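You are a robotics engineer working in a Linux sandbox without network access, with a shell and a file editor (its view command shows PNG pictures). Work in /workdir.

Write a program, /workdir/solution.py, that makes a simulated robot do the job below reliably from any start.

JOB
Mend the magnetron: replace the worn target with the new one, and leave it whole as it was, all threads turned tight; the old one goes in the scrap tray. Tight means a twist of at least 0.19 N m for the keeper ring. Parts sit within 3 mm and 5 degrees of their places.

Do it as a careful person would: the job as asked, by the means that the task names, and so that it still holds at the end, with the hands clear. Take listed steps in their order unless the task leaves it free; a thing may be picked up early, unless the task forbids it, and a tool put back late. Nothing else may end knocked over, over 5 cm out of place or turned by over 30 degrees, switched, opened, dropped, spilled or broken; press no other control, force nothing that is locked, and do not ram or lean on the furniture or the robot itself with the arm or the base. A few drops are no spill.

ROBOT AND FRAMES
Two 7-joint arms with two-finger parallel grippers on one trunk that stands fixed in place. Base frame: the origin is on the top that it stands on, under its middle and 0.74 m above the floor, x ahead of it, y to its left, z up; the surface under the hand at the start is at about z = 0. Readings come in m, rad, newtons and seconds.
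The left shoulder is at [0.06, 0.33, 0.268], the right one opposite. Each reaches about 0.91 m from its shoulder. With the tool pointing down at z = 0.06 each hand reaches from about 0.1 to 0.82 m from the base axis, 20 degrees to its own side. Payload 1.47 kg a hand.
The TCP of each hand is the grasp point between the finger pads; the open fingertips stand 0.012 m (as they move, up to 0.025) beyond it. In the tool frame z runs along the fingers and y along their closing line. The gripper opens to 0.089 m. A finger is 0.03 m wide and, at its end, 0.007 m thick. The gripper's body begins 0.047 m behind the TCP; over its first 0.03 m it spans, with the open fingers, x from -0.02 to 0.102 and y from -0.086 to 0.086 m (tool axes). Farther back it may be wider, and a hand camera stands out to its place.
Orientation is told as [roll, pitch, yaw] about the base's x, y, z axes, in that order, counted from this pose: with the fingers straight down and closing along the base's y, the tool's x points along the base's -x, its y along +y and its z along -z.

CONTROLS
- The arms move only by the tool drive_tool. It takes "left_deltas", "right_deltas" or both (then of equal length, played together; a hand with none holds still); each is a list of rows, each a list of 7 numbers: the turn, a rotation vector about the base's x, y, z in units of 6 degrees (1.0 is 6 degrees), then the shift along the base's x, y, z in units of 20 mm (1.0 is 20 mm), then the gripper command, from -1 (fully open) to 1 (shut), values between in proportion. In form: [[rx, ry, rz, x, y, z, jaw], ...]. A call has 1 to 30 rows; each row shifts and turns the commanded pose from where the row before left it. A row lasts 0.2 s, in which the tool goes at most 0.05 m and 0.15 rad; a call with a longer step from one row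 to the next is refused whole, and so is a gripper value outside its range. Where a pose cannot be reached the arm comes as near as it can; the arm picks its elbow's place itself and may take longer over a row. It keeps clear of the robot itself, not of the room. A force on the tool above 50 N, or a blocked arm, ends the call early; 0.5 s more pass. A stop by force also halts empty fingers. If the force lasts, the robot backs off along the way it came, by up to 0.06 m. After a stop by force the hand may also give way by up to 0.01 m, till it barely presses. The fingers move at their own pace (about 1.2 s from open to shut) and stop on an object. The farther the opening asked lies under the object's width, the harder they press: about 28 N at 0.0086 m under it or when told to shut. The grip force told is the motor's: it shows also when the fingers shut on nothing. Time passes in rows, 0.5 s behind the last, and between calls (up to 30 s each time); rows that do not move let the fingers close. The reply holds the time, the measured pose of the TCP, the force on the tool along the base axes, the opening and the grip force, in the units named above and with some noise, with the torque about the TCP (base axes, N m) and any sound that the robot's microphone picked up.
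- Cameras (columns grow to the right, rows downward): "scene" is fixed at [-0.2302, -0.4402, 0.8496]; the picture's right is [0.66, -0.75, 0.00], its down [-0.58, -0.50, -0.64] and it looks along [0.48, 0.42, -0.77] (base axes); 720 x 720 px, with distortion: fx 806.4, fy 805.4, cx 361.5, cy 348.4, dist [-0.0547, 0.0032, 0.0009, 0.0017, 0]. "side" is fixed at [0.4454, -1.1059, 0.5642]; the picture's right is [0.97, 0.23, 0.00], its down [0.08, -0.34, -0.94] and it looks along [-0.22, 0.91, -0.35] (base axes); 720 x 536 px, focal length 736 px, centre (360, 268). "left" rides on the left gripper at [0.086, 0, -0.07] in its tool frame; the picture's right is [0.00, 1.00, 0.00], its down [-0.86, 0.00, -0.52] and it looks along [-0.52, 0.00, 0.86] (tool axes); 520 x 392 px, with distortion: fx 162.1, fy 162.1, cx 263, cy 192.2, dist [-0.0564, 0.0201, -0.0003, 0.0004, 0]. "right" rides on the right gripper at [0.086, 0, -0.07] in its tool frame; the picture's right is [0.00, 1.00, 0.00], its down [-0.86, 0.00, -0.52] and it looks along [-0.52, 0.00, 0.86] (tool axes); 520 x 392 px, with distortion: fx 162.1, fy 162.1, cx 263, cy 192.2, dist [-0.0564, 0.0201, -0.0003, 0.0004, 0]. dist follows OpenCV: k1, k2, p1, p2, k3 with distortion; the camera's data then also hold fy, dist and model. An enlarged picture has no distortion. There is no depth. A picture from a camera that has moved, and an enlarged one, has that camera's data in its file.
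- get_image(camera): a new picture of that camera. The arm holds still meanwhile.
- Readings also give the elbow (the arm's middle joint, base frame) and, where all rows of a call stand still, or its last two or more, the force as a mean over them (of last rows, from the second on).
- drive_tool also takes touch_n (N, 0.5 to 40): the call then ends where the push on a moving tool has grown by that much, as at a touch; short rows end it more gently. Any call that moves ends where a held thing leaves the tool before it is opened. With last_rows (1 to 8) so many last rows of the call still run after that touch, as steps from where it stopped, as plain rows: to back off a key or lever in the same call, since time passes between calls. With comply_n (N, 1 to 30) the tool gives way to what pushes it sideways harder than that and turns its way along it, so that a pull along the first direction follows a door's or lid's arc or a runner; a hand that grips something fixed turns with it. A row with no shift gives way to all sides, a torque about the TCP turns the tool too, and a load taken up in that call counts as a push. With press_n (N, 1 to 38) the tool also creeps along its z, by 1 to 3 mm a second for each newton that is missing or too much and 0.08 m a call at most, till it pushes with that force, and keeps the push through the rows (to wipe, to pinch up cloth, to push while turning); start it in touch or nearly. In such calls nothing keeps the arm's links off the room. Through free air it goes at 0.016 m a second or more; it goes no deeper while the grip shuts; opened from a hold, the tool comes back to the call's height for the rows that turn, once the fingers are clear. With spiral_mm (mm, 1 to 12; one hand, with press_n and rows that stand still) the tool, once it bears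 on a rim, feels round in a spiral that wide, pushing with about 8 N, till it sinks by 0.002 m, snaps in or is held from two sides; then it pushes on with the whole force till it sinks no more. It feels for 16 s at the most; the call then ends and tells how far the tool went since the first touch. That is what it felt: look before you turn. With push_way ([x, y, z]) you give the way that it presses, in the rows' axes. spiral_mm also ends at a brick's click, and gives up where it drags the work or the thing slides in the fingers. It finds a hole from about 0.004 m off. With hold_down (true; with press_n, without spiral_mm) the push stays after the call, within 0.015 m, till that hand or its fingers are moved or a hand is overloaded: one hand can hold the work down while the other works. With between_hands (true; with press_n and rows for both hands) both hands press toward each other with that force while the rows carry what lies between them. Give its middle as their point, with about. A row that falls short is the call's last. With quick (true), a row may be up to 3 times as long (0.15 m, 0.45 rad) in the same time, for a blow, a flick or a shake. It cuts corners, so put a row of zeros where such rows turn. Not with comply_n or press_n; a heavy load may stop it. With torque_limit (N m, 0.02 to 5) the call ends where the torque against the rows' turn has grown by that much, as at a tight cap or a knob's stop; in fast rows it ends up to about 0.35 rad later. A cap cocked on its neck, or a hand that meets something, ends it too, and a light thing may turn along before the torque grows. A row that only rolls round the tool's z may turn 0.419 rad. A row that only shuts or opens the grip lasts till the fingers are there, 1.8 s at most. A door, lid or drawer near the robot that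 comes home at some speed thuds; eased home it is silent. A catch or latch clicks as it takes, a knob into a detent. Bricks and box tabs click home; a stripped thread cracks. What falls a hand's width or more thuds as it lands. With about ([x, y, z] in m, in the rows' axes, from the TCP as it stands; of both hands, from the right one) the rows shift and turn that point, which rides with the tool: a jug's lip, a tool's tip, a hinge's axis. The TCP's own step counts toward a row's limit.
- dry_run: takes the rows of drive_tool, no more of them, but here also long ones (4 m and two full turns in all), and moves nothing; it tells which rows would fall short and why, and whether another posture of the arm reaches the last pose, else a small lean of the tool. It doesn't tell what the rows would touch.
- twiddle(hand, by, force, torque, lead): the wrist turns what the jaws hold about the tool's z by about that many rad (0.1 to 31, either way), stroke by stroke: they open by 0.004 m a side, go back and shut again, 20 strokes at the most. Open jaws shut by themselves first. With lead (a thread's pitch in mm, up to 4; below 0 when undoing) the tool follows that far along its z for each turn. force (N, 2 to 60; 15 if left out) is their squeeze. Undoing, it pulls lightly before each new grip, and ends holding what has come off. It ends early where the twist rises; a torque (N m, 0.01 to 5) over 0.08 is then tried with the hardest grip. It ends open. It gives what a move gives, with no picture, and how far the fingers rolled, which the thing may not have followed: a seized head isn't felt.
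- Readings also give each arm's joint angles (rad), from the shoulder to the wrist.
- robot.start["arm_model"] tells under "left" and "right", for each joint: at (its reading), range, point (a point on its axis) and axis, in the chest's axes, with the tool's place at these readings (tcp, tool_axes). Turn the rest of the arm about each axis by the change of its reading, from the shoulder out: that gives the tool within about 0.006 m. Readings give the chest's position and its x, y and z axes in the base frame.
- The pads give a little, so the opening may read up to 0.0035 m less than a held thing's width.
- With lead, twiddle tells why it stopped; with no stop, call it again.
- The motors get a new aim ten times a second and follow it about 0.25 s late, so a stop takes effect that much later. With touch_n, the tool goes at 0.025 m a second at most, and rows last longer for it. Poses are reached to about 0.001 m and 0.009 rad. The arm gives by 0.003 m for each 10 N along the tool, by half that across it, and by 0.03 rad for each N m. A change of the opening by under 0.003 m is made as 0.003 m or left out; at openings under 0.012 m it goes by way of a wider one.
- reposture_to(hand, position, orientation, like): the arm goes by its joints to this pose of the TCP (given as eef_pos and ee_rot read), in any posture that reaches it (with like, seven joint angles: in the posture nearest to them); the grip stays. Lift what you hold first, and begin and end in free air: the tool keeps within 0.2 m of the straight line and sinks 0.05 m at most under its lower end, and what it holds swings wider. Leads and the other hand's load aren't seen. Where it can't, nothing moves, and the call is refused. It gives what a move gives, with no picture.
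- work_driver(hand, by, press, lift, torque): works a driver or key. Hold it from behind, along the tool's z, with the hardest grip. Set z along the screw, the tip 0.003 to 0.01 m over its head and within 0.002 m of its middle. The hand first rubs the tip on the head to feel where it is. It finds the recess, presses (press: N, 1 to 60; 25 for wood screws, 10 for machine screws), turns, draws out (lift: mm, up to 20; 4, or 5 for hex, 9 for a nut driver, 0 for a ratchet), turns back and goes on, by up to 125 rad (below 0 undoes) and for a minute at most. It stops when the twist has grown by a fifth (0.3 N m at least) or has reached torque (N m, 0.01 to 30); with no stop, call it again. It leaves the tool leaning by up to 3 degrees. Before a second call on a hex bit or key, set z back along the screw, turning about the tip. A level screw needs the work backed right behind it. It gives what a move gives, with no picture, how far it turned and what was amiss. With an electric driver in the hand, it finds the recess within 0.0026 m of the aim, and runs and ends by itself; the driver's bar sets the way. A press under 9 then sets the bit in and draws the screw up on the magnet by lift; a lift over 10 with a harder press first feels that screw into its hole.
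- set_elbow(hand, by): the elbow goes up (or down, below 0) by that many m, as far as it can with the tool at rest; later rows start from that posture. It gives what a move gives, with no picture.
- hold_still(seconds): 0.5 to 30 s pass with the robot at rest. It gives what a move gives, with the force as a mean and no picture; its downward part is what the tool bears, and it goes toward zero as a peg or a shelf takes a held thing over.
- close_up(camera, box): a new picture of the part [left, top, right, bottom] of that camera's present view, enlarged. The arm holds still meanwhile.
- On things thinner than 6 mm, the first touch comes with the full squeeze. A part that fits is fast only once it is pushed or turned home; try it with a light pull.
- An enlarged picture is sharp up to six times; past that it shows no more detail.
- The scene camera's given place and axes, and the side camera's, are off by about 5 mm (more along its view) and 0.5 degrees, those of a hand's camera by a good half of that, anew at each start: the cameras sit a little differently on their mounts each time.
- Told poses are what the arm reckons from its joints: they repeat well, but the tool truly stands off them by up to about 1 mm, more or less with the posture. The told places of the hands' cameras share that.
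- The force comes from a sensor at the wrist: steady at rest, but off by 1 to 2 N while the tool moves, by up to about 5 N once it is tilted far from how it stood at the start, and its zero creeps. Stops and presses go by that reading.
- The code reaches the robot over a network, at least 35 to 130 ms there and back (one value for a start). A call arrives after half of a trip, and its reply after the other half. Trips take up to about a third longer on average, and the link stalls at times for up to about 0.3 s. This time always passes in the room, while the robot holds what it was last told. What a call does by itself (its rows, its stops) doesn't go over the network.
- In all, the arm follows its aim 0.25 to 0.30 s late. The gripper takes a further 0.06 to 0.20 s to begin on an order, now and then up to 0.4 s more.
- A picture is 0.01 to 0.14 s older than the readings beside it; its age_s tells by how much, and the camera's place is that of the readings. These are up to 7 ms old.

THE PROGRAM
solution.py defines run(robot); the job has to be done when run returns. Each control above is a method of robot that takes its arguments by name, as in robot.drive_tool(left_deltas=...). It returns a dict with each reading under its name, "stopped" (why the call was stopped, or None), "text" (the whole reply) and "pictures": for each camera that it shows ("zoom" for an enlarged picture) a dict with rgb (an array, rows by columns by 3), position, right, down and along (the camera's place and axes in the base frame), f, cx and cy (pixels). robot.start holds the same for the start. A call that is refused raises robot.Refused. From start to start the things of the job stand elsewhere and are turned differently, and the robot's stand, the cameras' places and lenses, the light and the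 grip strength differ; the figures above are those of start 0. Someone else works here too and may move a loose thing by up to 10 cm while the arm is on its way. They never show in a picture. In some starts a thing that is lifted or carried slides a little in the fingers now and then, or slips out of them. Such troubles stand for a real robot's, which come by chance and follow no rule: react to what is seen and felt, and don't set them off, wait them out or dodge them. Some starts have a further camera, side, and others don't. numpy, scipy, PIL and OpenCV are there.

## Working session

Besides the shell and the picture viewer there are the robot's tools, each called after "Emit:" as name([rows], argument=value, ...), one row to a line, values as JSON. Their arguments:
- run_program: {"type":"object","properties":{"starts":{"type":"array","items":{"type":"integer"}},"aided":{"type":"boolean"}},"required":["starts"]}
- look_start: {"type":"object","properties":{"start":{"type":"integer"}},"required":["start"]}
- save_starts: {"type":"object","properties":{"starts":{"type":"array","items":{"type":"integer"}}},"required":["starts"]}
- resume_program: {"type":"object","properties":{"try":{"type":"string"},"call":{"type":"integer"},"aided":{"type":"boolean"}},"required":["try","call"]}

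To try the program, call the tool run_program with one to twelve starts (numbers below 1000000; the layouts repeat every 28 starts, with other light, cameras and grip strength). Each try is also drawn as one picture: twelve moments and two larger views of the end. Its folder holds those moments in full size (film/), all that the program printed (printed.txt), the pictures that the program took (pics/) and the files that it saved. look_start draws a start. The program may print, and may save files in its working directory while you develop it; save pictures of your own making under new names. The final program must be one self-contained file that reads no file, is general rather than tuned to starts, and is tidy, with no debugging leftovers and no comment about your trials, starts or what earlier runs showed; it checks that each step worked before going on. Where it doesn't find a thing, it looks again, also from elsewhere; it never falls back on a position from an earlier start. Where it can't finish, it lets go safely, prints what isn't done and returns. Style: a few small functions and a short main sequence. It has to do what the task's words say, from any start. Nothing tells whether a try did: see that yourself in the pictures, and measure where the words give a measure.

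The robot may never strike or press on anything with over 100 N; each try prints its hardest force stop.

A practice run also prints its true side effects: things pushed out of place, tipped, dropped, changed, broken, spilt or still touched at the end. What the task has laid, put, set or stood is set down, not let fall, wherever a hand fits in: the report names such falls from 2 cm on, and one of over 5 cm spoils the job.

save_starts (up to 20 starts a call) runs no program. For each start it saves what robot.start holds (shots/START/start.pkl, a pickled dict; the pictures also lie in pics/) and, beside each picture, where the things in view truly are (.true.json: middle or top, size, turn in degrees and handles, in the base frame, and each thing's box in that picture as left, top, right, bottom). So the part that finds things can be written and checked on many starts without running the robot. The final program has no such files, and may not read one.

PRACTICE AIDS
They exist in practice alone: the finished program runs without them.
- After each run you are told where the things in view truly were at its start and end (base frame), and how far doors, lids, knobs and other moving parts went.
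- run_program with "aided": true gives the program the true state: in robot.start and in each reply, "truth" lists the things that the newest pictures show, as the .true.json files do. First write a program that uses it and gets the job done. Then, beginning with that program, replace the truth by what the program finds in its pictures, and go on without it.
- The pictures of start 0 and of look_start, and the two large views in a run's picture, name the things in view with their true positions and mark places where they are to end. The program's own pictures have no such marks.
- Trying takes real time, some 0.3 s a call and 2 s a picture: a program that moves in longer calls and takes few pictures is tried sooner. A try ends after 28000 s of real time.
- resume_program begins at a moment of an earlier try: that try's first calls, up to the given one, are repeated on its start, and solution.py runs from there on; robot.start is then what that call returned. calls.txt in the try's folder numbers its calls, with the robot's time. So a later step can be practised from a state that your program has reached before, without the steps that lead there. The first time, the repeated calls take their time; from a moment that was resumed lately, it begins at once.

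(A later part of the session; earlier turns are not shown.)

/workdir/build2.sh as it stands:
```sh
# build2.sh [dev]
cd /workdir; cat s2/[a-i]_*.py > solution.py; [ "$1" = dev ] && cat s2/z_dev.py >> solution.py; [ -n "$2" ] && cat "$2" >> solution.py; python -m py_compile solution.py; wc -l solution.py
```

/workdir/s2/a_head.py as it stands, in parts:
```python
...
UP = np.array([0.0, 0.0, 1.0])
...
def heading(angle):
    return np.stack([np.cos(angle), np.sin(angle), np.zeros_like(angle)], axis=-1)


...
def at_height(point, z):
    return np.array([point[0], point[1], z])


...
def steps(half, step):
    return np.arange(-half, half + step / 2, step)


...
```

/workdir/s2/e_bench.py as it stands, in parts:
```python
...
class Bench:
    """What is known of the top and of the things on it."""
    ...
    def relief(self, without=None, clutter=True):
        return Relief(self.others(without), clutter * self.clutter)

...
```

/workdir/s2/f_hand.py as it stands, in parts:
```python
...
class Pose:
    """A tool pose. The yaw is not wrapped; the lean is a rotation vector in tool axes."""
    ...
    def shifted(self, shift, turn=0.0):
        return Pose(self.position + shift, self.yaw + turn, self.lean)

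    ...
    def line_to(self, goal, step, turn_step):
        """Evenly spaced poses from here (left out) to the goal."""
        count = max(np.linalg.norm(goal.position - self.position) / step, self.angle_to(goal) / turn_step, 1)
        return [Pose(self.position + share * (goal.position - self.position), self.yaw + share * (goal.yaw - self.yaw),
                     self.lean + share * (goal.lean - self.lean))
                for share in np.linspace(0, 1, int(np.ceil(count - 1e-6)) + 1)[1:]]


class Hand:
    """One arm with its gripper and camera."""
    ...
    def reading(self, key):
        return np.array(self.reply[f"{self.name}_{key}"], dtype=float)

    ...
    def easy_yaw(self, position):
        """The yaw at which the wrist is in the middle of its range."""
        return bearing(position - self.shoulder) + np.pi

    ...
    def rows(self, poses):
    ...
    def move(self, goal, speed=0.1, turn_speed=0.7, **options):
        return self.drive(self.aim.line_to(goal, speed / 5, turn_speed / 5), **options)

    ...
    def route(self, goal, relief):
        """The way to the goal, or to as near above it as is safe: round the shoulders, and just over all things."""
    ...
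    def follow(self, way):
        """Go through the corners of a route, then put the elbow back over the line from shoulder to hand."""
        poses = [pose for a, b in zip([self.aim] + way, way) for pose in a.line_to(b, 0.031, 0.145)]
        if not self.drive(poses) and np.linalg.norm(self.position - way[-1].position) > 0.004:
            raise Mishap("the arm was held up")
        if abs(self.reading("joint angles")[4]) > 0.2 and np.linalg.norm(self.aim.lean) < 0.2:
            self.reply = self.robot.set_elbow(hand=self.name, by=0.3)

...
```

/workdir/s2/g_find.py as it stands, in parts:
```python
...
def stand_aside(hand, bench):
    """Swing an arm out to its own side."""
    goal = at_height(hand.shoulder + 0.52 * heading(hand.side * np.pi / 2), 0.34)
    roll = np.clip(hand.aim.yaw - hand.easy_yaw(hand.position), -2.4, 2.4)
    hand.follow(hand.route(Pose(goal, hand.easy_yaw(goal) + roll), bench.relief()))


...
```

```bash
cd /workdir && cat s2/z_dev.py && cat lay.py && ls runs | tail -30
```

```text
# ---- development aids (not in the final program)
import os, pickle, functools, traceback, time as _time
_LOG = open('log.txt', 'w'); _S = dict(n=0, tag=[], truth={}, call=0)
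np.set_printoptions(suppress=True, linewidth=200)
def _log(*a): print(*a, file=_LOG, flush=True)
def _fmt(f):
    return None if f is None else f"[{' '.join(f'{1000*v:.1f}' for v in f.position)}] tilt {np.degrees(f.tilt):.1f} turn {np.degrees(f.turn):.1f}"
class _Proxy:
    def __init__(self, robot): self._r = robot; self.start = robot.start; self.Refused = robot.Refused
    def __getattr__(self, name):
        def call(**kw):
            _S['call'] += 1
            try: r = getattr(self._r, name)(**kw)
            except self.Refused as e: _log('   REFUSED', name, e); raise
            opts = ' '.join(f'{k}={v}' for k, v in kw.items() if not k.endswith('deltas'))
            rows = next((len(v) for k, v in kw.items() if k.endswith('deltas')), '')
            h = 'right' if 'right_deltas' in kw or kw.get('hand') == 'right' else 'left'
            if name == 'dry_run':
                if 'every row is in reach' not in r['text']: _log('   dry', r['text'][:160].replace('\n', ' '))
            elif name in ('get_image', 'close_up'):
                _S['n'] += 1; os.makedirs('data', exist_ok=True)
                for t in r.get('truth') or []: _S['truth'][t['name']] = t
                pickle.dump(dict(picture=list(r['pictures'].values())[0], truth=r.get('truth'), tag=' '.join(_S['tag']), mount_error=_S['hand'].mount_error, pose=_S['hand'].pose.frame.position), open(f"data/{_S['n']:03d}.pkl", 'wb'))
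                _log(f"   #{_S['call']} pic {_S['n']}")
            else:
                extra = [l for l in r['text'].split('\n') if not l.startswith(('clock', 'left_', 'right_', 'chest', 'left joints', 'right joints', 'stops so far'))]
                _log(f"   #{_S['call']} {r['clock']} {name[:5]} {rows} p={r[h+'_eef_pos']} r={r[h+'_ee_rot']} F={r[h+'_ft_force']} T={r[h+'_torque']} w={r[h+'_width']} g={r[h+'_finger_force']}", opts, ' | '.join(extra)[:260])
            return r
        return call
def _wrap(name):
    f = globals()[name]
    @functools.wraps(f)
    def g(*a, **k):
        things = [x.name for x in a if isinstance(x, Thing)]
        for x in a:
            if isinstance(x, Hand) and x.name == 'left': _S['hand'] = x
            if isinstance(x, Bench): _S['bench'] = x
        _S['tag'].append(' '.join([name] + things * (len(_S['tag']) == 0 or name in ('find',))))
        _log('==', ' > '.join(_S['tag']), *[_fmt(x) for x in a if isinstance(x, Frame)])
        try:
            r = f(*a, **k)
            if name in ('examine', 'calibrate'): _log('->', name, _fmt(r), 'mount', np.round(1000 * _S['hand'].mount_error, 1))
            if name == 'survey': pickle.dump(dict(free=a[1].free, clutter=a[1].clutter, frames={t.name: (t.frame.position, t.frame.axes) for t in a[1].others(None)}), open('bench.pkl', 'wb'))
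            return r
        except (Mishap, Failure) as e: _log('!!', name, type(e).__name__, e); raise
        finally: _S['tag'].pop()
    globals()[name] = g
for _n in 'survey find examine calibrate overview approach close_on check_hold pick put release park empty_hand turn_ring confirm_seated take_off scrap fit screw_on press_on withdraw'.split(): _wrap(_n)
_measure = measure
def measure(thing, guess, views):
    f, s = _measure(thing, guess, views); t = _S['truth'].get(thing.name.replace(' on its stand', ''))
    d = ' '.join(f'{1000*v:.1f}' for v in f.position - guess.position)
    _log(f'measure {thing.name}: {_fmt(f)} s={s:.2f} d=({d})', '' if not t else f"| true {t['centre']} z{t['foot_top_z']} yaw {t['yaw']} tilt {t['tilt']}")
    return f, s
_rest = resting_frames
def resting_frames(thing, views, spots, step, relief):
    f, s = _rest(thing, views, spots, step, relief)
    if step > 0.004: _log('cands', len(spots), *[f'{_fmt(f[k])} {s[k]:.2f};' for k in best_few(np.array([x.place(thing.middle) for x in f]), s, 3, 0.02)])
    return f, s
_match = match_edges
def match_edges(layout, spread, reaches):
    x, s = _match(layout, spread, reaches)
    if len(spread) == 10: _log('calibration', np.round(1000 * x, 1), round(s, 2))
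    return x, s
_best = Hand.go_to_best
def _go(self, options, relief):
    o = _best(self, options, relief); p = o[2][0] if o[2] else o[1]
    _log(f'chose cost {o[0]:.2f} strain {self.strain(p):.2f} of {len(options)} at {np.round(p.position, 4)} yaw {p.yaw:.2f} lean {np.round(p.lean, 2)}', *[np.round(x, 3) for x in o[3:] if not isinstance(x, Frame)])
    return o
Hand.go_to_best = _go
_run = run
def run(robot):
    try: _run(_Proxy(robot))
    except Exception: _log(traceback.format_exc()); print(traceback.format_exc()[-1200:])
    _log('cpu', _time.process_time())
import json,glob,pickle,numpy as np
def layout(s):
    th={}
    for f in glob.glob(f'shots/{s}/pics/*.true.json'):
        for t in json.load(open(f))['things']: th[t['name']]=t
    return th
def xy(th,*names):
    for n in names:
        if n in th: return np.array(th[n].get('centre',th[n].get('top'))[:2])
    return np.array([np.nan]*2)
if __name__=='__main__':
  for s in range(28):
    th=layout(s); st=pickle.load(open(f'shots/{s}/start.pkl','rb'))
    C=xy(th,'chimney','ground shield'); T=xy(th,'scrap tray','head scrap'); S=xy(th,'target stand','new target')
    L=th['leaflet']
    d=lambda p:'L%.2f R%.2f'%(np.linalg.norm(p-[.06,.33]),np.linalg.norm(p-[.06,-.33]))
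    print(s,'C',C,d(C),'T',T,d(T),'S',S,d(S),'leaf',L['centre'][:2],L['yaw'],'side' in st['pictures'])
016_start6
016_start7
016_start8
016_start9
017_start7
017_start9
018_start0
018_start1
018_start11
018_start16
018_start2
018_start21
018_start23
018_start3
018_start5
018_start6
018_start8
018_start9
019_start10
019_start11
019_start12
019_start13
019_start14
019_start15
019_start16
019_start17
019_start18
019_start21
019_start23
019_start4
```

```bash
cd /workdir && python lay.py 2>&1 | head -60; cat ik.py | head -80; cat rmap.py | head -40
```

```text
0 C [ 0.21 -0.02] L0.38 R0.34 T [0.215 0.18 ] L0.22 R0.53 S [ 0.067 -0.162] L0.49 R0.17 leaf [0.502, -0.114] -93.0 True
1 C [ 0.21 -0.02] L0.38 R0.34 T [0.215 0.18 ] L0.22 R0.53 S [ 0.139 -0.171] L0.51 R0.18 leaf [0.519, -0.125] -86.0 True
2 C [ 0.21 -0.02] L0.38 R0.34 T [0.215 0.18 ] L0.22 R0.53 S [ 0.07  -0.175] L0.51 R0.16 leaf [0.505, -0.057] -103.0 True
3 C [ 0.21 -0.02] L0.38 R0.34 T [0.215 0.18 ] L0.22 R0.53 S [ 0.076 -0.137] L0.47 R0.19 leaf [0.493, -0.112] -101.0 True
4 C [ 0.21 -0.12] L0.47 R0.26 T [0.215 0.08 ] L0.29 R0.44 S [ 0.309 -0.196] L0.58 R0.28 leaf [0.505, -0.276] -88.0 True
5 C [0.26 0.23] L0.22 R0.59 T [0.265 0.43 ] L0.23 R0.79 S [0.322 0.069] L0.37 R0.48 leaf [0.498, 0.254] -84.0 True
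6 C [0.26 0.23] L0.22 R0.59 T [0.265 0.43 ] L0.23 R0.79 S [0.156 0.172] L0.18 R0.51 leaf [0.497, 0.24] -100.0 True
7 C [ 0.21 -0.12] L0.47 R0.26 T [0.215 0.08 ] L0.29 R0.44 S [ 0.242 -0.319] L0.67 R0.18 leaf [0.457, -0.358] -70.0 True
8 C [ 0.21 -0.02] L0.38 R0.34 T [0.215 0.18 ] L0.22 R0.53 S [ 0.194 -0.143] L0.49 R0.23 leaf [0.506, 0.014] -98.0 True
9 C [0.26 0.13] L0.28 R0.50 T [0.265 0.33 ] L0.21 R0.69 S [ 0.132 -0.033] L0.37 R0.31 leaf [0.528, 0.098] -85.0 True
10 C [ 0.21 -0.02] L0.38 R0.34 T [0.215 0.18 ] L0.22 R0.53 S [ 0.249 -0.22 ] L0.58 R0.22 leaf [0.53, -0.113] -91.0 True
11 C [ 0.21 -0.07] L0.43 R0.30 T [0.215 0.13 ] L0.25 R0.49 S [ 0.077 -0.121] L0.45 R0.21 leaf [0.445, -0.259] -107.0 True
12 C [0.26 0.13] L0.28 R0.50 T [0.265 0.33 ] L0.21 R0.69 S [ 0.213 -0.023] L0.38 R0.34 leaf [0.533, -0.003] -95.0 True
13 C [0.26 0.13] L0.28 R0.50 T [0.265 0.33 ] L0.21 R0.69 S [0.127 0.042] L0.30 R0.38 leaf [0.501, 0.073] -72.0 True
14 C [0.26 0.13] L0.28 R0.50 T [0.265 0.33 ] L0.21 R0.69 S [ 0.182 -0.079] L0.43 R0.28 leaf [0.497, -0.04] -95.0 True
15 C [0.26 0.23] L0.22 R0.59 T [0.265 0.43 ] L0.23 R0.79 S [0.334 0.09 ] L0.36 R0.50 leaf [0.505, 0.058] -87.0 True
16 C [ 0.16 -0.17] L0.51 R0.19 T [0.165 0.03 ] L0.32 R0.38 S [ 0.207 -0.378] L0.72 R0.15 leaf [0.355, -0.364] -90.0 True
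17 C [0.26 0.13] L0.28 R0.50 T [0.265 0.33 ] L0.21 R0.69 S [ 0.167 -0.014] L0.36 R0.33 leaf [0.511, -0.037] -88.0 True
18 C [ 0.21 -0.12] L0.47 R0.26 T [0.215 0.08 ] L0.29 R0.44 S [ 0.312 -0.235] L0.62 R0.27 leaf [0.519, -0.087] -86.0 True
19 C [0.26 0.23] L0.22 R0.59 T [0.265 0.43 ] L0.23 R0.79 S [0.218 0.105] L0.27 R0.46 leaf [0.471, 0.242] -91.0 True
20 C [0.26 0.23] L0.22 R0.59 T [0.265 0.43 ] L0.23 R0.79 S [0.112 0.123] L0.21 R0.46 leaf [0.452, 0.245] -89.0 True
21 C [ 0.21 -0.02] L0.38 R0.34 T [0.215 0.18 ] L0.22 R0.53 S [ 0.173 -0.243] L0.58 R0.14 leaf [0.541, -0.138] -89.0 True
22 C [0.26 0.23] L0.22 R0.59 T [0.265 0.43 ] L0.23 R0.79 S [0.219 0.087] L0.29 R0.45 leaf [0.512, 0.023] -70.0 True
23 C [ 0.21 -0.02] L0.38 R0.34 T [0.215 0.18 ] L0.22 R0.53 S [ 0.333 -0.213] L0.61 R0.30 leaf [0.529, -0.16] -89.0 True
24 C [ 0.21 -0.02] L0.38 R0.34 T [0.215 0.18 ] L0.22 R0.53 S [ 0.204 -0.223] L0.57 R0.18 leaf [0.502, -0.203] -99.0 True
25 C [0.26 0.13] L0.28 R0.50 T [0.265 0.33 ] L0.21 R0.69 S [ 0.173 -0.001] L0.35 R0.35 leaf [0.5, -0.004] -71.0 True
26 C [0.21 0.03] L0.34 R0.39 T [0.215 0.23 ] L0.18 R0.58 S [ 0.093 -0.137] L0.47 R0.20 leaf [0.528, 0.028] -93.0 True
27 C [ 0.21 -0.07] L0.43 R0.30 T [0.215 0.13 ] L0.25 R0.49 S [ 0.096 -0.135] L0.47 R0.20 leaf [0.501, -0.057] -91.0 True
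import pickle,numpy as np
from scipy.spatial.transform import Rotation as Rot
st=pickle.load(open('shots/0/start.pkl','rb'))
def fk(h,q):
    m=st['arm_model'][h]; R=np.eye(3); t=np.zeros(3); pts=[]
    for p,a,q0,qq in zip(m['point'],m['axis'],m['at'],q):
        p=np.array(p);a=np.array(a)/np.linalg.norm(a)
        pts.append(R@p+t)
        Rj=Rot.from_rotvec(a*(qq-q0)).as_matrix()
        t=R@(p-Rj@p)+t; R=R@Rj
    return R@np.array(m['tcp'])+t+[0,0,0.268], R@np.array(m['tool_axes']).T, np.array(pts)+[0,0,0.268]
if __name__=='__main__':
    from scipy.optimize import least_squares
    for z in [0.025,0.08,0.18,0.33]:
        for r in [0.15,0.17,0.19,0.21,0.25,0.3,0.5,0.65,0.7,0.73,0.76]:
            def f(x):
                p,R,_=fk('right',[0,x[0],0,x[1],0,x[2],0]); return [p[0]-0.06-r,p[2]-z,R[0,2]]
            s=least_squares(f,[-0.3,2.4,1.0]); print(z,r,np.round(s.x,2),round(s.cost,6),end=' | ')
        print()
import pickle,glob,sys,numpy as np
maps=[]
for f in sorted(glob.glob(f'runs/{sys.argv[1]}*/reach.pkl')):
    name,rel,res=pickle.load(open(f,'rb'))
    xs=sorted({k[0] for k in res}); ys=sorted({k[1] for k in res},reverse=True)
    L=[f'{name} {rel:.1f}'.ljust(18)]
    for y in ys:
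        s=''
        for x in xs:
            t=res.get((x,y))
            c=' ' if t is None else '.' if 'every row' in t else 'b' if "robot's body" in t else 'a' if 'other arm' in t else 's' if 'itself' in t else 'r'
            if t and 'another posture' in t: c=c.upper()
            s+=c
        L.append(f'{y:5.2f} {s} ')
    maps.append(L)
for row in zip(*maps): print('|'.join(row))
import collections,re
print(collections.Counter(re.sub(r'[-\d.]+','#',t)[:170] for t in res.values()).most_common(8))
```

```bash
cd /workdir && grep -n -E '^(==|!!|cands|chose|->)' runs/019_start16/log.txt | cut -c1-230 | head -50; grep -n dry runs/019_start16/log.txt | cut -c1-200 | sed -n 1,60p
```

```text
2:== survey
3:== survey > overview
5:chose cost 0.00 strain 0.16 of 143 at [0.28 0.17 0.31] yaw 0.00 lean [ 0.  0. -0.]
9:chose cost 0.00 strain 0.01 of 143 at [0.28 0.17 0.31] yaw 3.14 lean [0. 0. 0.]
12:chose cost 0.00 strain 0.02 of 143 at [ 0.28 -0.15  0.31] yaw 3.14 lean [ 0.  0. -0.]
15:chose cost 0.00 strain 0.04 of 143 at [ 0.28 -0.15  0.31] yaw 0.00 lean [0. 0. 0.]
17:== survey > find magnetron
18:cands 3123 [160.0 -170.0 0.0] tilt 0.0 turn 0.0 0.55; [165.0 10.0 0.0] tilt 0.0 turn 0.0 0.45; [500.0 265.0 0.0] tilt 0.0 turn -90.0 0.39;
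19:== survey > find magnetron > calibrate [160.0 -170.0 0.0] tilt 0.0 turn 0.0
21:chose cost 0.32 strain 0.02 of 143 at [ 0.14   -0.1354  0.18  ] yaw 0.57 lean [0. 0. 0.]
26:chose cost 0.32 strain 0.00 of 143 at [ 0.14   -0.1354  0.22  ] yaw 1.77 lean [0. 0. 0.]
29:chose cost 0.00 strain 0.03 of 143 at [ 0.16 -0.17  0.18] yaw 2.97 lean [0. 0. 0.]
32:-> calibrate [160.5 -170.0 0.0] tilt 0.0 turn 0.7 mount [-1.   2.  -3.7  4.3  6.1 -1.5]
33:== survey > find scrap tray
34:cands 5573 [165.0 30.0 0.0] tilt 0.0 turn 0.0 0.89; [185.0 30.0 0.0] tilt 0.0 turn 0.0 0.73; [170.0 10.0 0.0] tilt 0.0 turn 0.0 0.66;
35:== survey > find scrap tray > examine [165.0 30.0 0.0] tilt 0.0 turn 0.0
38:chose cost 0.00 strain 0.02 of 143 at [0.165  0.03   0.1228] yaw 2.81 lean [0. 0. 0.]
41:chose cost 0.00 strain 0.02 of 143 at [0.165  0.03   0.1228] yaw 1.01 lean [0. 0. 0.]
50:-> examine [166.5 28.2 0.6] tilt 0.0 turn 0.6 mount [-1.   2.  -3.7  4.3  6.1 -1.5]
51:== survey > find new target on its stand
52:cands 7019 [210.0 -380.0 0.0] tilt 0.0 turn 0.0 0.64; [305.0 -225.0 0.0] tilt 0.0 turn 0.0 0.35; [230.0 -350.0 0.0] tilt 0.0 turn 0.0 0.34;
53:== survey > find new target on its stand > examine [210.0 -380.0 0.0] tilt 0.0 turn 0.0
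104:!! examine Mishap the hand cannot get there
105:== survey > find new target on its stand > examine [305.0 -225.0 0.0] tilt 0.0 turn 0.0
107:chose cost 0.95 strain 0.02 of 143 at [ 0.26   -0.1471  0.1262] yaw 1.09 lean [ 0.  0. -0.]
110:chose cost 0.73 strain 0.02 of 143 at [ 0.305  -0.225   0.1262] yaw 2.89 lean [0. 0. 0.]
116:-> examine None mount [-1.   2.  -3.7  4.3  6.1 -1.5]
117:== survey > find new target on its stand > examine [230.0 -350.0 0.0] tilt 0.0 turn 0.0
125:chose cost 1.32 strain 0.01 of 143 at [ 0.25   -0.3154  0.1262] yaw 2.42 lean [ 0.  0. -0.]
177:!! examine Mishap the hand cannot get there
178:cands 714 [130.0 70.0 0.0] tilt 0.0 turn 0.0 0.37; [205.0 -15.0 0.0] tilt 0.0 turn 0.0 0.35; [210.0 70.0 0.0] tilt 0.0 turn 0.0 0.33;
179:== survey > find new target on its stand > examine [130.0 70.0 0.0] tilt 0.0 turn 0.0
181:chose cost 0.00 strain 0.02 of 143 at [0.13   0.07   0.1262] yaw 2.73 lean [0. 0. 0.]
185:chose cost 0.00 strain 0.02 of 143 at [0.13   0.07   0.1262] yaw 0.93 lean [ 0.  0. -0.]
191:-> examine None mount [-1.   2.  -3.7  4.3  6.1 -1.5]
192:== survey > find new target on its stand > examine [205.0 -15.0 0.0] tilt 0.0 turn 0.0
194:chose cost 0.00 strain 0.02 of 143 at [ 0.205  -0.015   0.1262] yaw 1.07 lean [0. 0. 0.]
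197:chose cost 0.00 strain 0.02 of 143 at [ 0.205  -0.015   0.1262] yaw 2.87 lean [0. 0. 0.]
203:-> examine None mount [-1.   2.  -3.7  4.3  6.1 -1.5]
204:== survey > find new target on its stand > examine [210.0 70.0 0.0] tilt 0.0 turn 0.0
206:chose cost 0.00 strain 0.02 of 143 at [0.21   0.07   0.1262] yaw 2.99 lean [0. 0. 0.]
210:chose cost 0.00 strain 0.02 of 143 at [0.21   0.07   0.1262] yaw 1.19 lean [0. 0. 0.]
216:-> examine None mount [-1.   2.  -3.7  4.3  6.1 -1.5]
217:== survey > find new target on its stand > overview
220:chose cost 0.00 strain 0.04 of 143 at [0.28 0.24 0.31] yaw 0.70 lean [0. 0. 0.]
224:chose cost 0.00 strain 0.02 of 143 at [0.28 0.24 0.31] yaw 3.84 lean [0. 0. 0.]
227:chose cost 0.00 strain 0.04 of 143 at [ 0.28 -0.08  0.31] yaw 3.84 lean [0. 0. 0.]
230:chose cost 0.00 strain 0.03 of 143 at [ 0.28 -0.08  0.31] yaw 0.70 lean [0. 0. 0.]
232:cands 6200 [215.0 -370.0 0.0] tilt 0.0 turn 0.0 0.52; [600.0 300.0 0.0] tilt 0.0 turn 0.0 0.31; [305.0 -230.0 0.0] tilt 0.0 turn 0.0 0.30;
233:== survey > find new target on its stand > examine [215.0 -370.0 0.0] tilt 0.0 turn 0.0
23:   dry left hand would fall short: row 7, 8, 9, 10 (row 7: the arm would meet the other arm; short by 0.005 m and 0.14 rad; no clear posture reaches the last pose from
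24:   dry left hand would fall short: row 4, 5, 6, 7, 8 (row 4: the arm would meet the other arm; short by 0.004 m and 0.14 rad; another posture of the arm reaches the la
54:   dry left hand would fall short: row 8, 9, 10, 11, 12 (row 8: the arm would meet the other arm; short by 0.039 m and 0.0 rad; no clear posture reaches the last pose 
55:   dry left hand would fall short: row 7, 8, 9, 10, 11 (row 7: the arm would meet the other arm; short by 0.024 m and 0.0 rad; no clear posture reaches the last pose f
56:   dry left hand would fall short: row 8, 9, 10, 11, 12 (row 8: the arm would meet the other arm; short by 0.045 m and 0.035 rad; no clear posture reaches the last pos
57:   dry left hand would fall short: row 8, 9, 10, 11, 12 (row 8: the arm would meet the other arm; short by 0.045 m and 0.035 rad; no clear posture reaches the last pos
58:   dry left hand would fall short: row 8, 9, 10, 11, 12 (row 8: the arm would meet the other arm; short by 0.042 m and 0.0 rad; no clear posture reaches the last pose 
59:   dry left hand would fall short: row 8, 9, 10, 11 (row 8: the arm would meet the other arm; short by 0.03 m and 0.017 rad; another posture of the arm reaches the las
60:   dry left hand would fall short: row 7, 8, 9, 10, 11 (row 7: the arm would meet the other arm; short by 0.004 m and 0.0 rad; no clear posture reaches the last pose f
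61:   dry left hand would fall short: row 10, 11, 12 (row 10: the arm would meet the other arm; short by 0.052 m and 0.017 rad; no clear posture reaches the last pose fro
62:   dry left hand would fall short: row 10, 11 (row 10: the arm would meet the other arm; short by 0.006 m and 0.0 rad; no clear posture reaches the last pose from here
63:   dry left hand would fall short: row 7, 8, 9, 10, 11 (row 7: the arm would meet the other arm; short by 0.031 m and 0.017 rad; no clear posture reaches the last pose
64:   dry left hand would fall short: row 8, 9, 10, 11, 12 (row 8: the arm would meet the other arm; short by 0.041 m and 0.0 rad; no clear posture reaches the last pose 
65:   dry left hand would fall short: row 9, 10, 11, 12 (row 9: the arm would meet the other arm; short by 0.016 m and 0.017 rad; no clear posture reaches the last pose f
66:   dry left hand would fall short: row 10, 11, 12 (row 10: the arm is stretched; short by 0.054 m and 0.0 rad; no clear posture reaches the last pose from here)
67:   dry left hand would fall short: row 8, 9, 10, 11 (row 8: the arm would meet the other arm; short by 0.038 m and 0.035 rad; no clear posture reaches the last pose fr
68:   dry left hand would fall short: row 10, 11, 12 (row 10: the arm is stretched; short by 0.057 m and 0.035 rad; no clear posture reaches the last pose from here)
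69:   dry left hand would fall short: row 7, 8, 9, 10, 11 (row 7: the arm would meet the other arm; short by 0.03 m and 0.035 rad; no clear posture reaches the last pose 
70:   dry left hand would fall short: row 9, 10, 11 (row 9: the arm would meet the other arm; short by 0.01 m and 0.017 rad; no clear posture reaches the last pose from h
71:   dry left hand would fall short: row 8, 9, 10, 11, 12 (row 8: the arm would meet the other arm; short by 0.037 m and 0.052 rad; no clear posture reaches the last pos
72:   dry left hand would fall short: row 9, 10, 11, 12 (row 9: the arm would meet the other arm; short by 0.014 m and 0.017 rad; no clear posture reaches the last pose f
73:   dry left hand would fall short: row 7, 8, 9, 10 (row 7: the arm is stretched; short by 0.054 m and 0.017 rad; no clear posture reaches the last pose from here)
74:   dry left hand would fall short: row 7, 8, 9, 10 (row 7: the arm would meet the other arm; short by 0.036 m and 0.0 rad; no clear posture reaches the last pose from 
75:   dry left hand would fall short: row 9, 10, 11, 12 (row 9: the arm would meet the other arm; short by 0.034 m and 0.052 rad; no clear posture reaches the last pose f
76:   dry left hand would fall short: row 9, 10, 11, 12 (row 9: the arm would meet the other arm; short by 0.046 m and 0.087 rad; no clear posture reaches the last pose f
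77:   dry left hand would fall short: row 7, 8, 9, 10 (row 7: the arm is stretched; short by 0.05 m and 0.035 rad; no clear posture reaches the last pose from here; it do
78:   dry left hand would fall short: row 10, 11, 12 (row 10: the arm is stretched; short by 0.054 m and 0.0 rad; no clear posture reaches the last pose from here)
79:   dry left hand would fall short: row 8, 9, 10, 11 (row 8: the arm would meet the other arm; short by 0.008 m and 0.017 rad; no clear posture reaches the last pose fr
80:   dry left hand would fall short: row 7, 8, 9, 10 (row 7: the arm would meet the other arm; short by 0.049 m and 0.035 rad; no clear posture reaches the last pose fro
81:   dry left hand would fall short: row 8, 9, 10, 11, 12 (row 8: the arm would meet the other arm; short by 0.037 m and 0.052 rad; no clear posture reaches the last pos
82:   dry left hand would fall short: row 6, 7, 8, 9, 10 (row 6: the arm would meet the other arm; short by 0.069 m and 0.017 rad; no clear posture reaches the last pose 
83:   dry left hand would fall short: row 9, 10, 11, 12 (row 9: the arm would meet the other arm; short by 0.034 m and 0.035 rad; no clear posture reaches the last pose f
84:   dry left hand would fall short: row 8, 9, 10, 11, 12 (row 8: the arm would meet the other arm; short by 0.019 m and 0.035 rad; no clear posture reaches the last pos
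85:   dry left hand would fall short: row 7, 8, 9, 10, 11, 12 (row 7: the arm would meet the other arm; short by 0.008 m and 0.0 rad; no clear posture reaches the last po
86:   dry left hand would fall short: row 8, 9, 10, 11, 12 (row 8: the arm would meet the other arm; short by 0.046 m and 0.035 rad; no clear posture reaches the last pos
87:   dry left hand would fall short: row 8, 9, 10, 11 (row 8: the arm would meet the other arm; short by 0.026 m and 0.07 rad; no clear posture reaches the last pose fro
88:   dry left hand would fall short: row 8, 9, 10, 11 (row 8: the arm would meet the other arm; short by 0.03 m and 0.052 rad; no clear posture reaches the last pose fro
89:   dry left hand would fall short: row 7, 8, 9, 10 (row 7: the arm would meet the other arm; short by 0.084 m and 0.087 rad; no clear posture reaches the last pose fro
90:   dry left hand would fall short: row 8, 9, 10, 11 (row 8: the arm would meet the other arm; short by 0.011 m and 0.017 rad; no clear posture reaches the last pose fr
91:   dry left hand would fall short: row 8, 9, 10, 11, 12 (row 8: the arm would meet the other arm; short by 0.005 m and 0.017 rad; no clear posture reaches the last pos
92:   dry left hand would fall short: row 9, 10, 11, 12 (row 9: the arm would meet the other arm; short by 0.059 m and 0.14 rad; no clear posture reaches the last pose fr
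93:   dry left hand would fall short: row 10, 11, 12 (row 10: the arm is stretched; short by 0.054 m and 0.035 rad; no clear posture reaches the last pose from here)
94:   dry left hand would fall short: row 7, 8, 9, 10 (row 7: the arm is stretched; short by 0.055 m and 0.017 rad; no clear posture reaches the last pose from here)
95:   dry left hand would fall short: row 6, 7, 8, 9, 10 (row 6: the arm would meet the other arm; short by 0.071 m and 0.052 rad; no clear posture reaches the last pose 
96:   dry left hand would fall short: row 8, 9, 10, 11, 12 (row 8: the arm would meet the other arm; short by 0.024 m and 0.035 rad; no clear posture reaches the last pos
97:   dry left hand would fall short: row 9, 10, 11, 12 (row 9: the arm would meet the other arm; short by 0.048 m and 0.087 rad; no clear posture reaches the last pose f
98:   dry left hand would fall short: row 9, 10, 11 (row 9: the arm would meet the other arm; short by 0.02 m and 0.07 rad; no clear posture reaches the last pose from he
99:   dry left hand would fall short: row 6, 7, 8, 9, 10 (row 6: the arm would meet the other arm; short by 0.073 m and 0.017 rad; no clear posture reaches the last pose 
100:   dry left hand would fall short: row 6, 7, 8, 9, 10 (row 6: the arm would meet the other arm; short by 0.063 m and 0.07 rad; no clear posture reaches the last pose f
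101:   dry left hand would fall short: row 7, 8, 9, 10, 11, 12 (row 7: the arm would meet the other arm; short by 0.016 m and 0.0 rad; no clear posture reaches the last po
102:   dry left hand would fall short: row 9, 10, 11 (row 9: the arm would meet the other arm; short by 0.042 m and 0.105 rad; no clear posture reaches the last pose from 
103:   dry left hand would fall short: row 9, 10, 11, 12 (row 9: the arm would meet the other arm; short by 0.04 m and 0.105 rad; no clear posture reaches the last pose fr
118:   dry left hand would fall short: row 5, 6 (row 5: the arm would meet the other arm; short by 0.025 m and 0.035 rad; no clear posture reaches the last pose from here)
119:   dry left hand would fall short: row 8, 9, 10 (row 8: the arm would meet the other arm; short by 0.016 m and 0.017 rad; no clear posture reaches the last pose from h
120:   dry left hand would fall short: row 9 (row 9: the arm would meet the other arm; short by 0.01 m and 0.017 rad; no clear posture reaches the last pose from here; it 
121:   dry left hand would fall short: row 5, 6 (row 5: the arm would meet the other arm; short by 0.017 m and 0.052 rad; no clear posture reaches the last pose from here;
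122:   dry left hand would fall short: row 4, 5, 6, 7 (row 4: the arm would meet the other arm; short by 0.011 m and 0.017 rad; no clear posture reaches the last pose from
123:   dry left hand would fall short: row 5, 6, 7 (row 5: the arm would meet the other arm; short by 0.04 m and 0.105 rad; no clear posture reaches the last pose from her
127:   dry left hand would fall short: row 2, 3, 4, 5, 6, 7, 8 (row 2: the arm would meet the other arm; short by 0.003 m and 0.122 rad; no clear posture reaches the last 
128:   dry left hand would fall short: row 2, 3, 4, 5, 6, 7, 8 (row 2: the arm would meet the other arm; short by 0.009 m and 0.175 rad; no clear posture reaches the last 
```

Emit:
look_start(start=16)

```text
clock: 0.0
left_eef_pos: [0.4633, -0.01, 0.3686]
left_ee_rot: [0.0, 0.002, 0.004]
left_ft_force: [0.0, 0.0, 0.1]
left_torque: [-0.01, 0.0, 0.0]
left_width: 0.0888
left_finger_force: 0.0
left_joint angles: [0.597, 0.194, 0.12, 1.401, -0.023, 1.55, -2.424]
left_elbow: [0.1451, 0.2642, 0.5461]
right_eef_pos: [0.3383, -0.4281, 0.3681]
right_ee_rot: [0.0, 0.0, 0.0]
right_ft_force: [0.0, 0.0, -0.1]
right_torque: [-0.01, -0.01, 0.0]
right_width: 0.0888
right_finger_force: 0.0
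right_joint angles: [-0.862, -0.66, 0.34, 2.175, 0.206, 1.597, 2.557]
right_elbow: [-0.0179, -0.2119, 0.5299]
chest position: [0.0002, 0.0001, 0.2681]
chest axes: [[1.0, 0.0004, 0.0], [-0.0004, 1.0, 0.0], [0.0, 0.0, 1.0]]
head pan, tilt: [-0.237, 1.204]
pictures: runs/020_start16/pics/000_scene.png, runs/020_start16/pics/000_right.png, runs/020_start16/pics/000_left.png, runs/020_start16/pics/000_side.png
```

View /workdir/runs/020_start16/pics/000_scene.png

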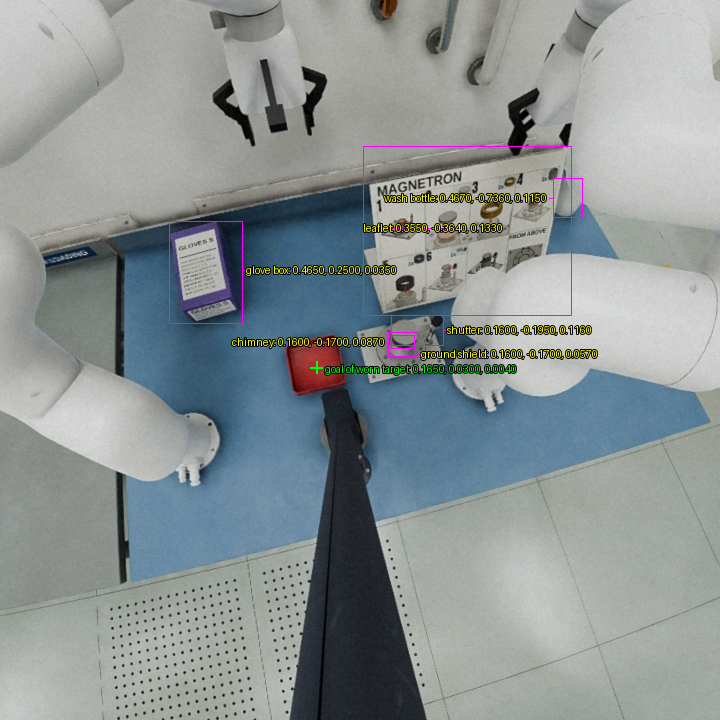

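View /workdir/runs/020_start16/pics/000_side.png

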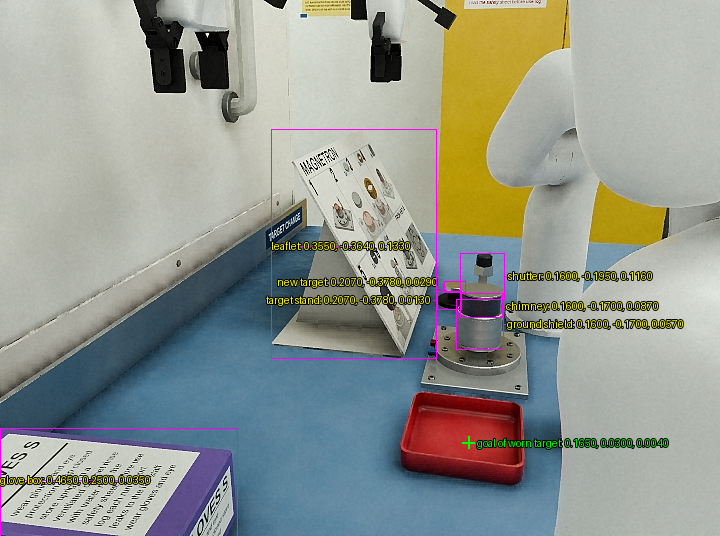

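```bash
cd /workdir && cat > /tmp/exp_reach.py <<'EOF'


def run(robot):
    left, right, bench = Hand(robot, "left"), Hand(robot, "right"), Bench()
    stand_aside(right, bench)
    print('right joints', right.reading('joint angles'))
    target = np.array([0.207, -0.378, 0.044])
    stage = np.array([0.2, -0.1, 0.25])
    left.follow(left.route(Pose(stage, left.easy_yaw(stage)), bench.relief()))
    def probe(title):
        print(title, right.reading('joint angles'), right.position)
        for lean in (0, 0.16, -0.16, 0.3, -0.3, -0.45):
            line = ''
            for turn in steps(2.4, 0.3):
                goal = Pose(target, left.easy_yaw(target) + turn, np.array([0, lean, 0.]))
                mid = Pose(np.array([0.24, -0.25, 0.12]), goal.yaw, goal.lean)
                way = left.aim.line_to(mid, 0.1, 0.8) + [goal.shifted(0.03 * UP), goal]
                try: t = robot.dry_run(**left.rows(way))['text']
                except robot.Refused as e: t = 'refused'
                last = f'{len(way)} (' in t or f'{len(way)-1} (' in t
                c = '.' if 'every row' in t else 'b' if "robot's body" in t else 'a' if 'other arm' in t else 's' if 'stretched' in t else 'r'
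                if c != '.' and not last: c = '_'
                if 'another posture' in t and c != '.': c = c.upper()
                line += c
            print(f'{lean:5.2f} {line}')
    probe('as now')
    q = right.reading('joint angles')
    def swing(az, r, z):
        goal = at_height(right.shoulder + r * heading(np.array(az)), z)
        roll = np.clip(right.aim.yaw - right.easy_yaw(right.position), -2.4, 2.4)
        right.follow(right.route(Pose(goal, right.easy_yaw(goal) + roll), bench.relief()))
    swing(-2.1, 0.52, 0.34); probe('az -120')
    swing(-np.pi / 2, 0.43, 0.37)
    q = right.reading('joint angles'); print('before flip', q)
    like = q + np.array([np.pi, -2 * q[1], -np.pi, 0, 0, 0, 0])
    try:
        right.reply = robot.reposture_to(hand='right', position=list(right.reading('eef_pos')), orientation=list(right.reading('ee_rot')), like=[float(v) for v in like])
        print(right.reply['text'][:600])
        right.aim = right.pose
        probe('flipped')
        right.move(right.aim.shifted(np.array([0, -0.1, -0.03])))
        probe('flipped and out')
    except robot.Refused as e: print('refused', e)
    print(robot.start['arm_model']['right'])
EOF
sh build2.sh no /tmp/exp_reach.py
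```

```text
1324 solution.py
```

Emit:
run_program(starts=[16], aided=true)

```text
start 16: the program ran to its end; ended at 65 s after 414 calls; force stops 0; side effects: none; picture: runs/021_start16/film.png
truly, at the start (base frame, m): new target middle [0.207, -0.378, 0.029], turned -82.0 degrees; chimney middle [0.16, -0.17, 0.087], turned -90.0 degrees; ground shield middle [0.16, -0.17, 0.057], turned -90.0 degrees; shutter middle [0.16, -0.195, 0.116], turned -90.0 degrees; head scrap top [0.165, 0.03, 0.004], turned -90.0 degrees; leaflet middle [0.355, -0.364, 0.133], turned -90.0 degrees; target stand middle [0.207, -0.378, 0.013], turned -82.0 degrees; glove box middle [0.465, 0.25, 0.035], turned -86.0 degrees; wash bottle middle [0.467, -0.736, 0.115], turned 60.0 degrees
truly, at the end (base frame, m): new target middle [0.207, -0.378, 0.029], turned -82.0 degrees; chimney middle [0.16, -0.17, 0.087], turned -90.0 degrees; ground shield middle [0.16, -0.17, 0.057], turned -90.0 degrees; shutter middle [0.16, -0.195, 0.116], turned -90.0 degrees; head scrap top [0.165, 0.03, 0.004], turned -90.0 degrees; scrap tray middle [0.165, 0.03, 0.013], turned -90.0 degrees; leaflet middle [0.355, -0.364, 0.133], turned -90.0 degrees; target stand middle [0.207, -0.378, 0.013], turned -82.0 degrees
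right joints [-1.321  0.154 -0.279  1.539  0.044  1.454  2.365]
as now [-1.321  0.154 -0.279  1.539  0.044  1.454  2.365] [ 0.0596 -0.8505  0.3401]
 0.00 aaaaaaaaaaaaaaaaa
 0.16 aaaaaaaaaaaaaaaaa
-0.16 aaaaaaaaaaaaaaaaa
 0.30 saaAAAaaaaaaaaaaa
-0.30 aaaaaaaaaassss..a
-0.45 aaaaaaaaasssss...
az -120 [-1.576  0.171 -0.586  1.545  0.094  1.454  2.325] [-0.2023 -0.7787  0.3396]
 0.00 aaaaaaaaaaaaaaaaa
 0.16 aabaaaaaaaaaaaaaa
-0.16 aaaaaaaaaaaaaaaaa
 0.30 ssrAAAaaaaaaaaaaa
-0.30 aaaaaaaaasssss..a
-0.45 aaaaaaaassssss...
before flip [-1.323 -0.161 -0.223  1.803 -0.037  1.494  2.428]
clock: 42.5
left_eef_pos: [0.1996, -0.0999, 0.2501]
left_ee_rot: [-0.005, 0.0, 1.881]
left_ft_force: [0.5, 0.3, 0.1]
left_torque: [-0.04, 0.06, 0.0]
left_width: 0.0888
left_finger_force: 0.2
left_joint angles: [0.841, -0.077, 0.405, 2.056, 0.028, 1.157, -0.024]
left_elbow: [0.061, 0.2971, 0.5639]
right_eef_pos: [0.0601, -0.7597, 0.3707]
right_ee_rot: [-0.002, 0.002, -0.829]
right_ft_force: [-0.1, 0.2, -0.3]
right_torque: [-0.02, -0.01, 0.0]
right_width: 0.0888
right_finger_force: 0.1
right_joint angles: [1.36, 0.159, -2.95, 1.799, 0.028, 1.497, 2.375]
right_elbow: [0.069, -0.3367, 0.5649]
ches
flipped [ 1.36   0.159 -2.95   1.799  0.028  1.497  2.375] [ 0.0601 -0.7597  0.3707]
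 0.00 bbaA..bbB.......b
 0.16 sbb...bbB..aaaaaa
-0.16 bbaabasbssssss...
 0.30 sss...bbbBaaaaaaa
-0.30 aaabbassssssss...
-0.45 aaaaaaasssssss...
flipped and out [ 1.07  -0.216 -2.559  1.492 -0.122  1.471  2.484] [ 0.0603 -0.8599  0.3396]
 0.00 baaA..bbB.......b
 0.16 saa...bbB..aaaaas
-0.16 bbaabssbssssss...
 0.30 sss...bbbbaaaaaas
-0.30 aabbbassssssss...
-0.45 aaabbassssssss...
{'at': [-0.86254, -0.65973, 0.34086, 2.17485, 0.2063, 1.59663, 2.55743], 'range': [[-3.05433, 3.05433], [-2.02458, 2.05949], [-3.05433, 3.05433], [-0.05236, 3.15905], [-3.05433, 3.05433], [-1.65806, 3.10669], [-3.05433, 3.05433]], 'point': [[0.06, -0.33, 0.0], [0.06, -0.33, 0.0], [-0.0568, -0.1936, 0.2315], [-0.0181, -0.2119, 0.2619], [0.2747, -0.3862, 0.3468], [0.2747, -0.3862, 0.3468], [0.3382, -0.4281, 0.2499]], 'axis': [[0.0, 0.0, 1.0], [0.7595, 0.6505, 0.0], [-0.3987, 0.4655, 0.7901], [0.544, 0.8137, -0.2049], [0.8341, -0.5509, 0.0266], [0.5511, 0.8344, -0.0001], [0.0006, -0.0006, -1.0]], 'slides': [False, False, False, False, False, False, False], 'tcp': [0.3383, -0.4282, 0.1001], 'tool_axes': [[-1.0, -0.0004, -0.0006], [-0.0004, 1.0, -0.0006], [0.0006, -0.0006, -1.0]]}
```

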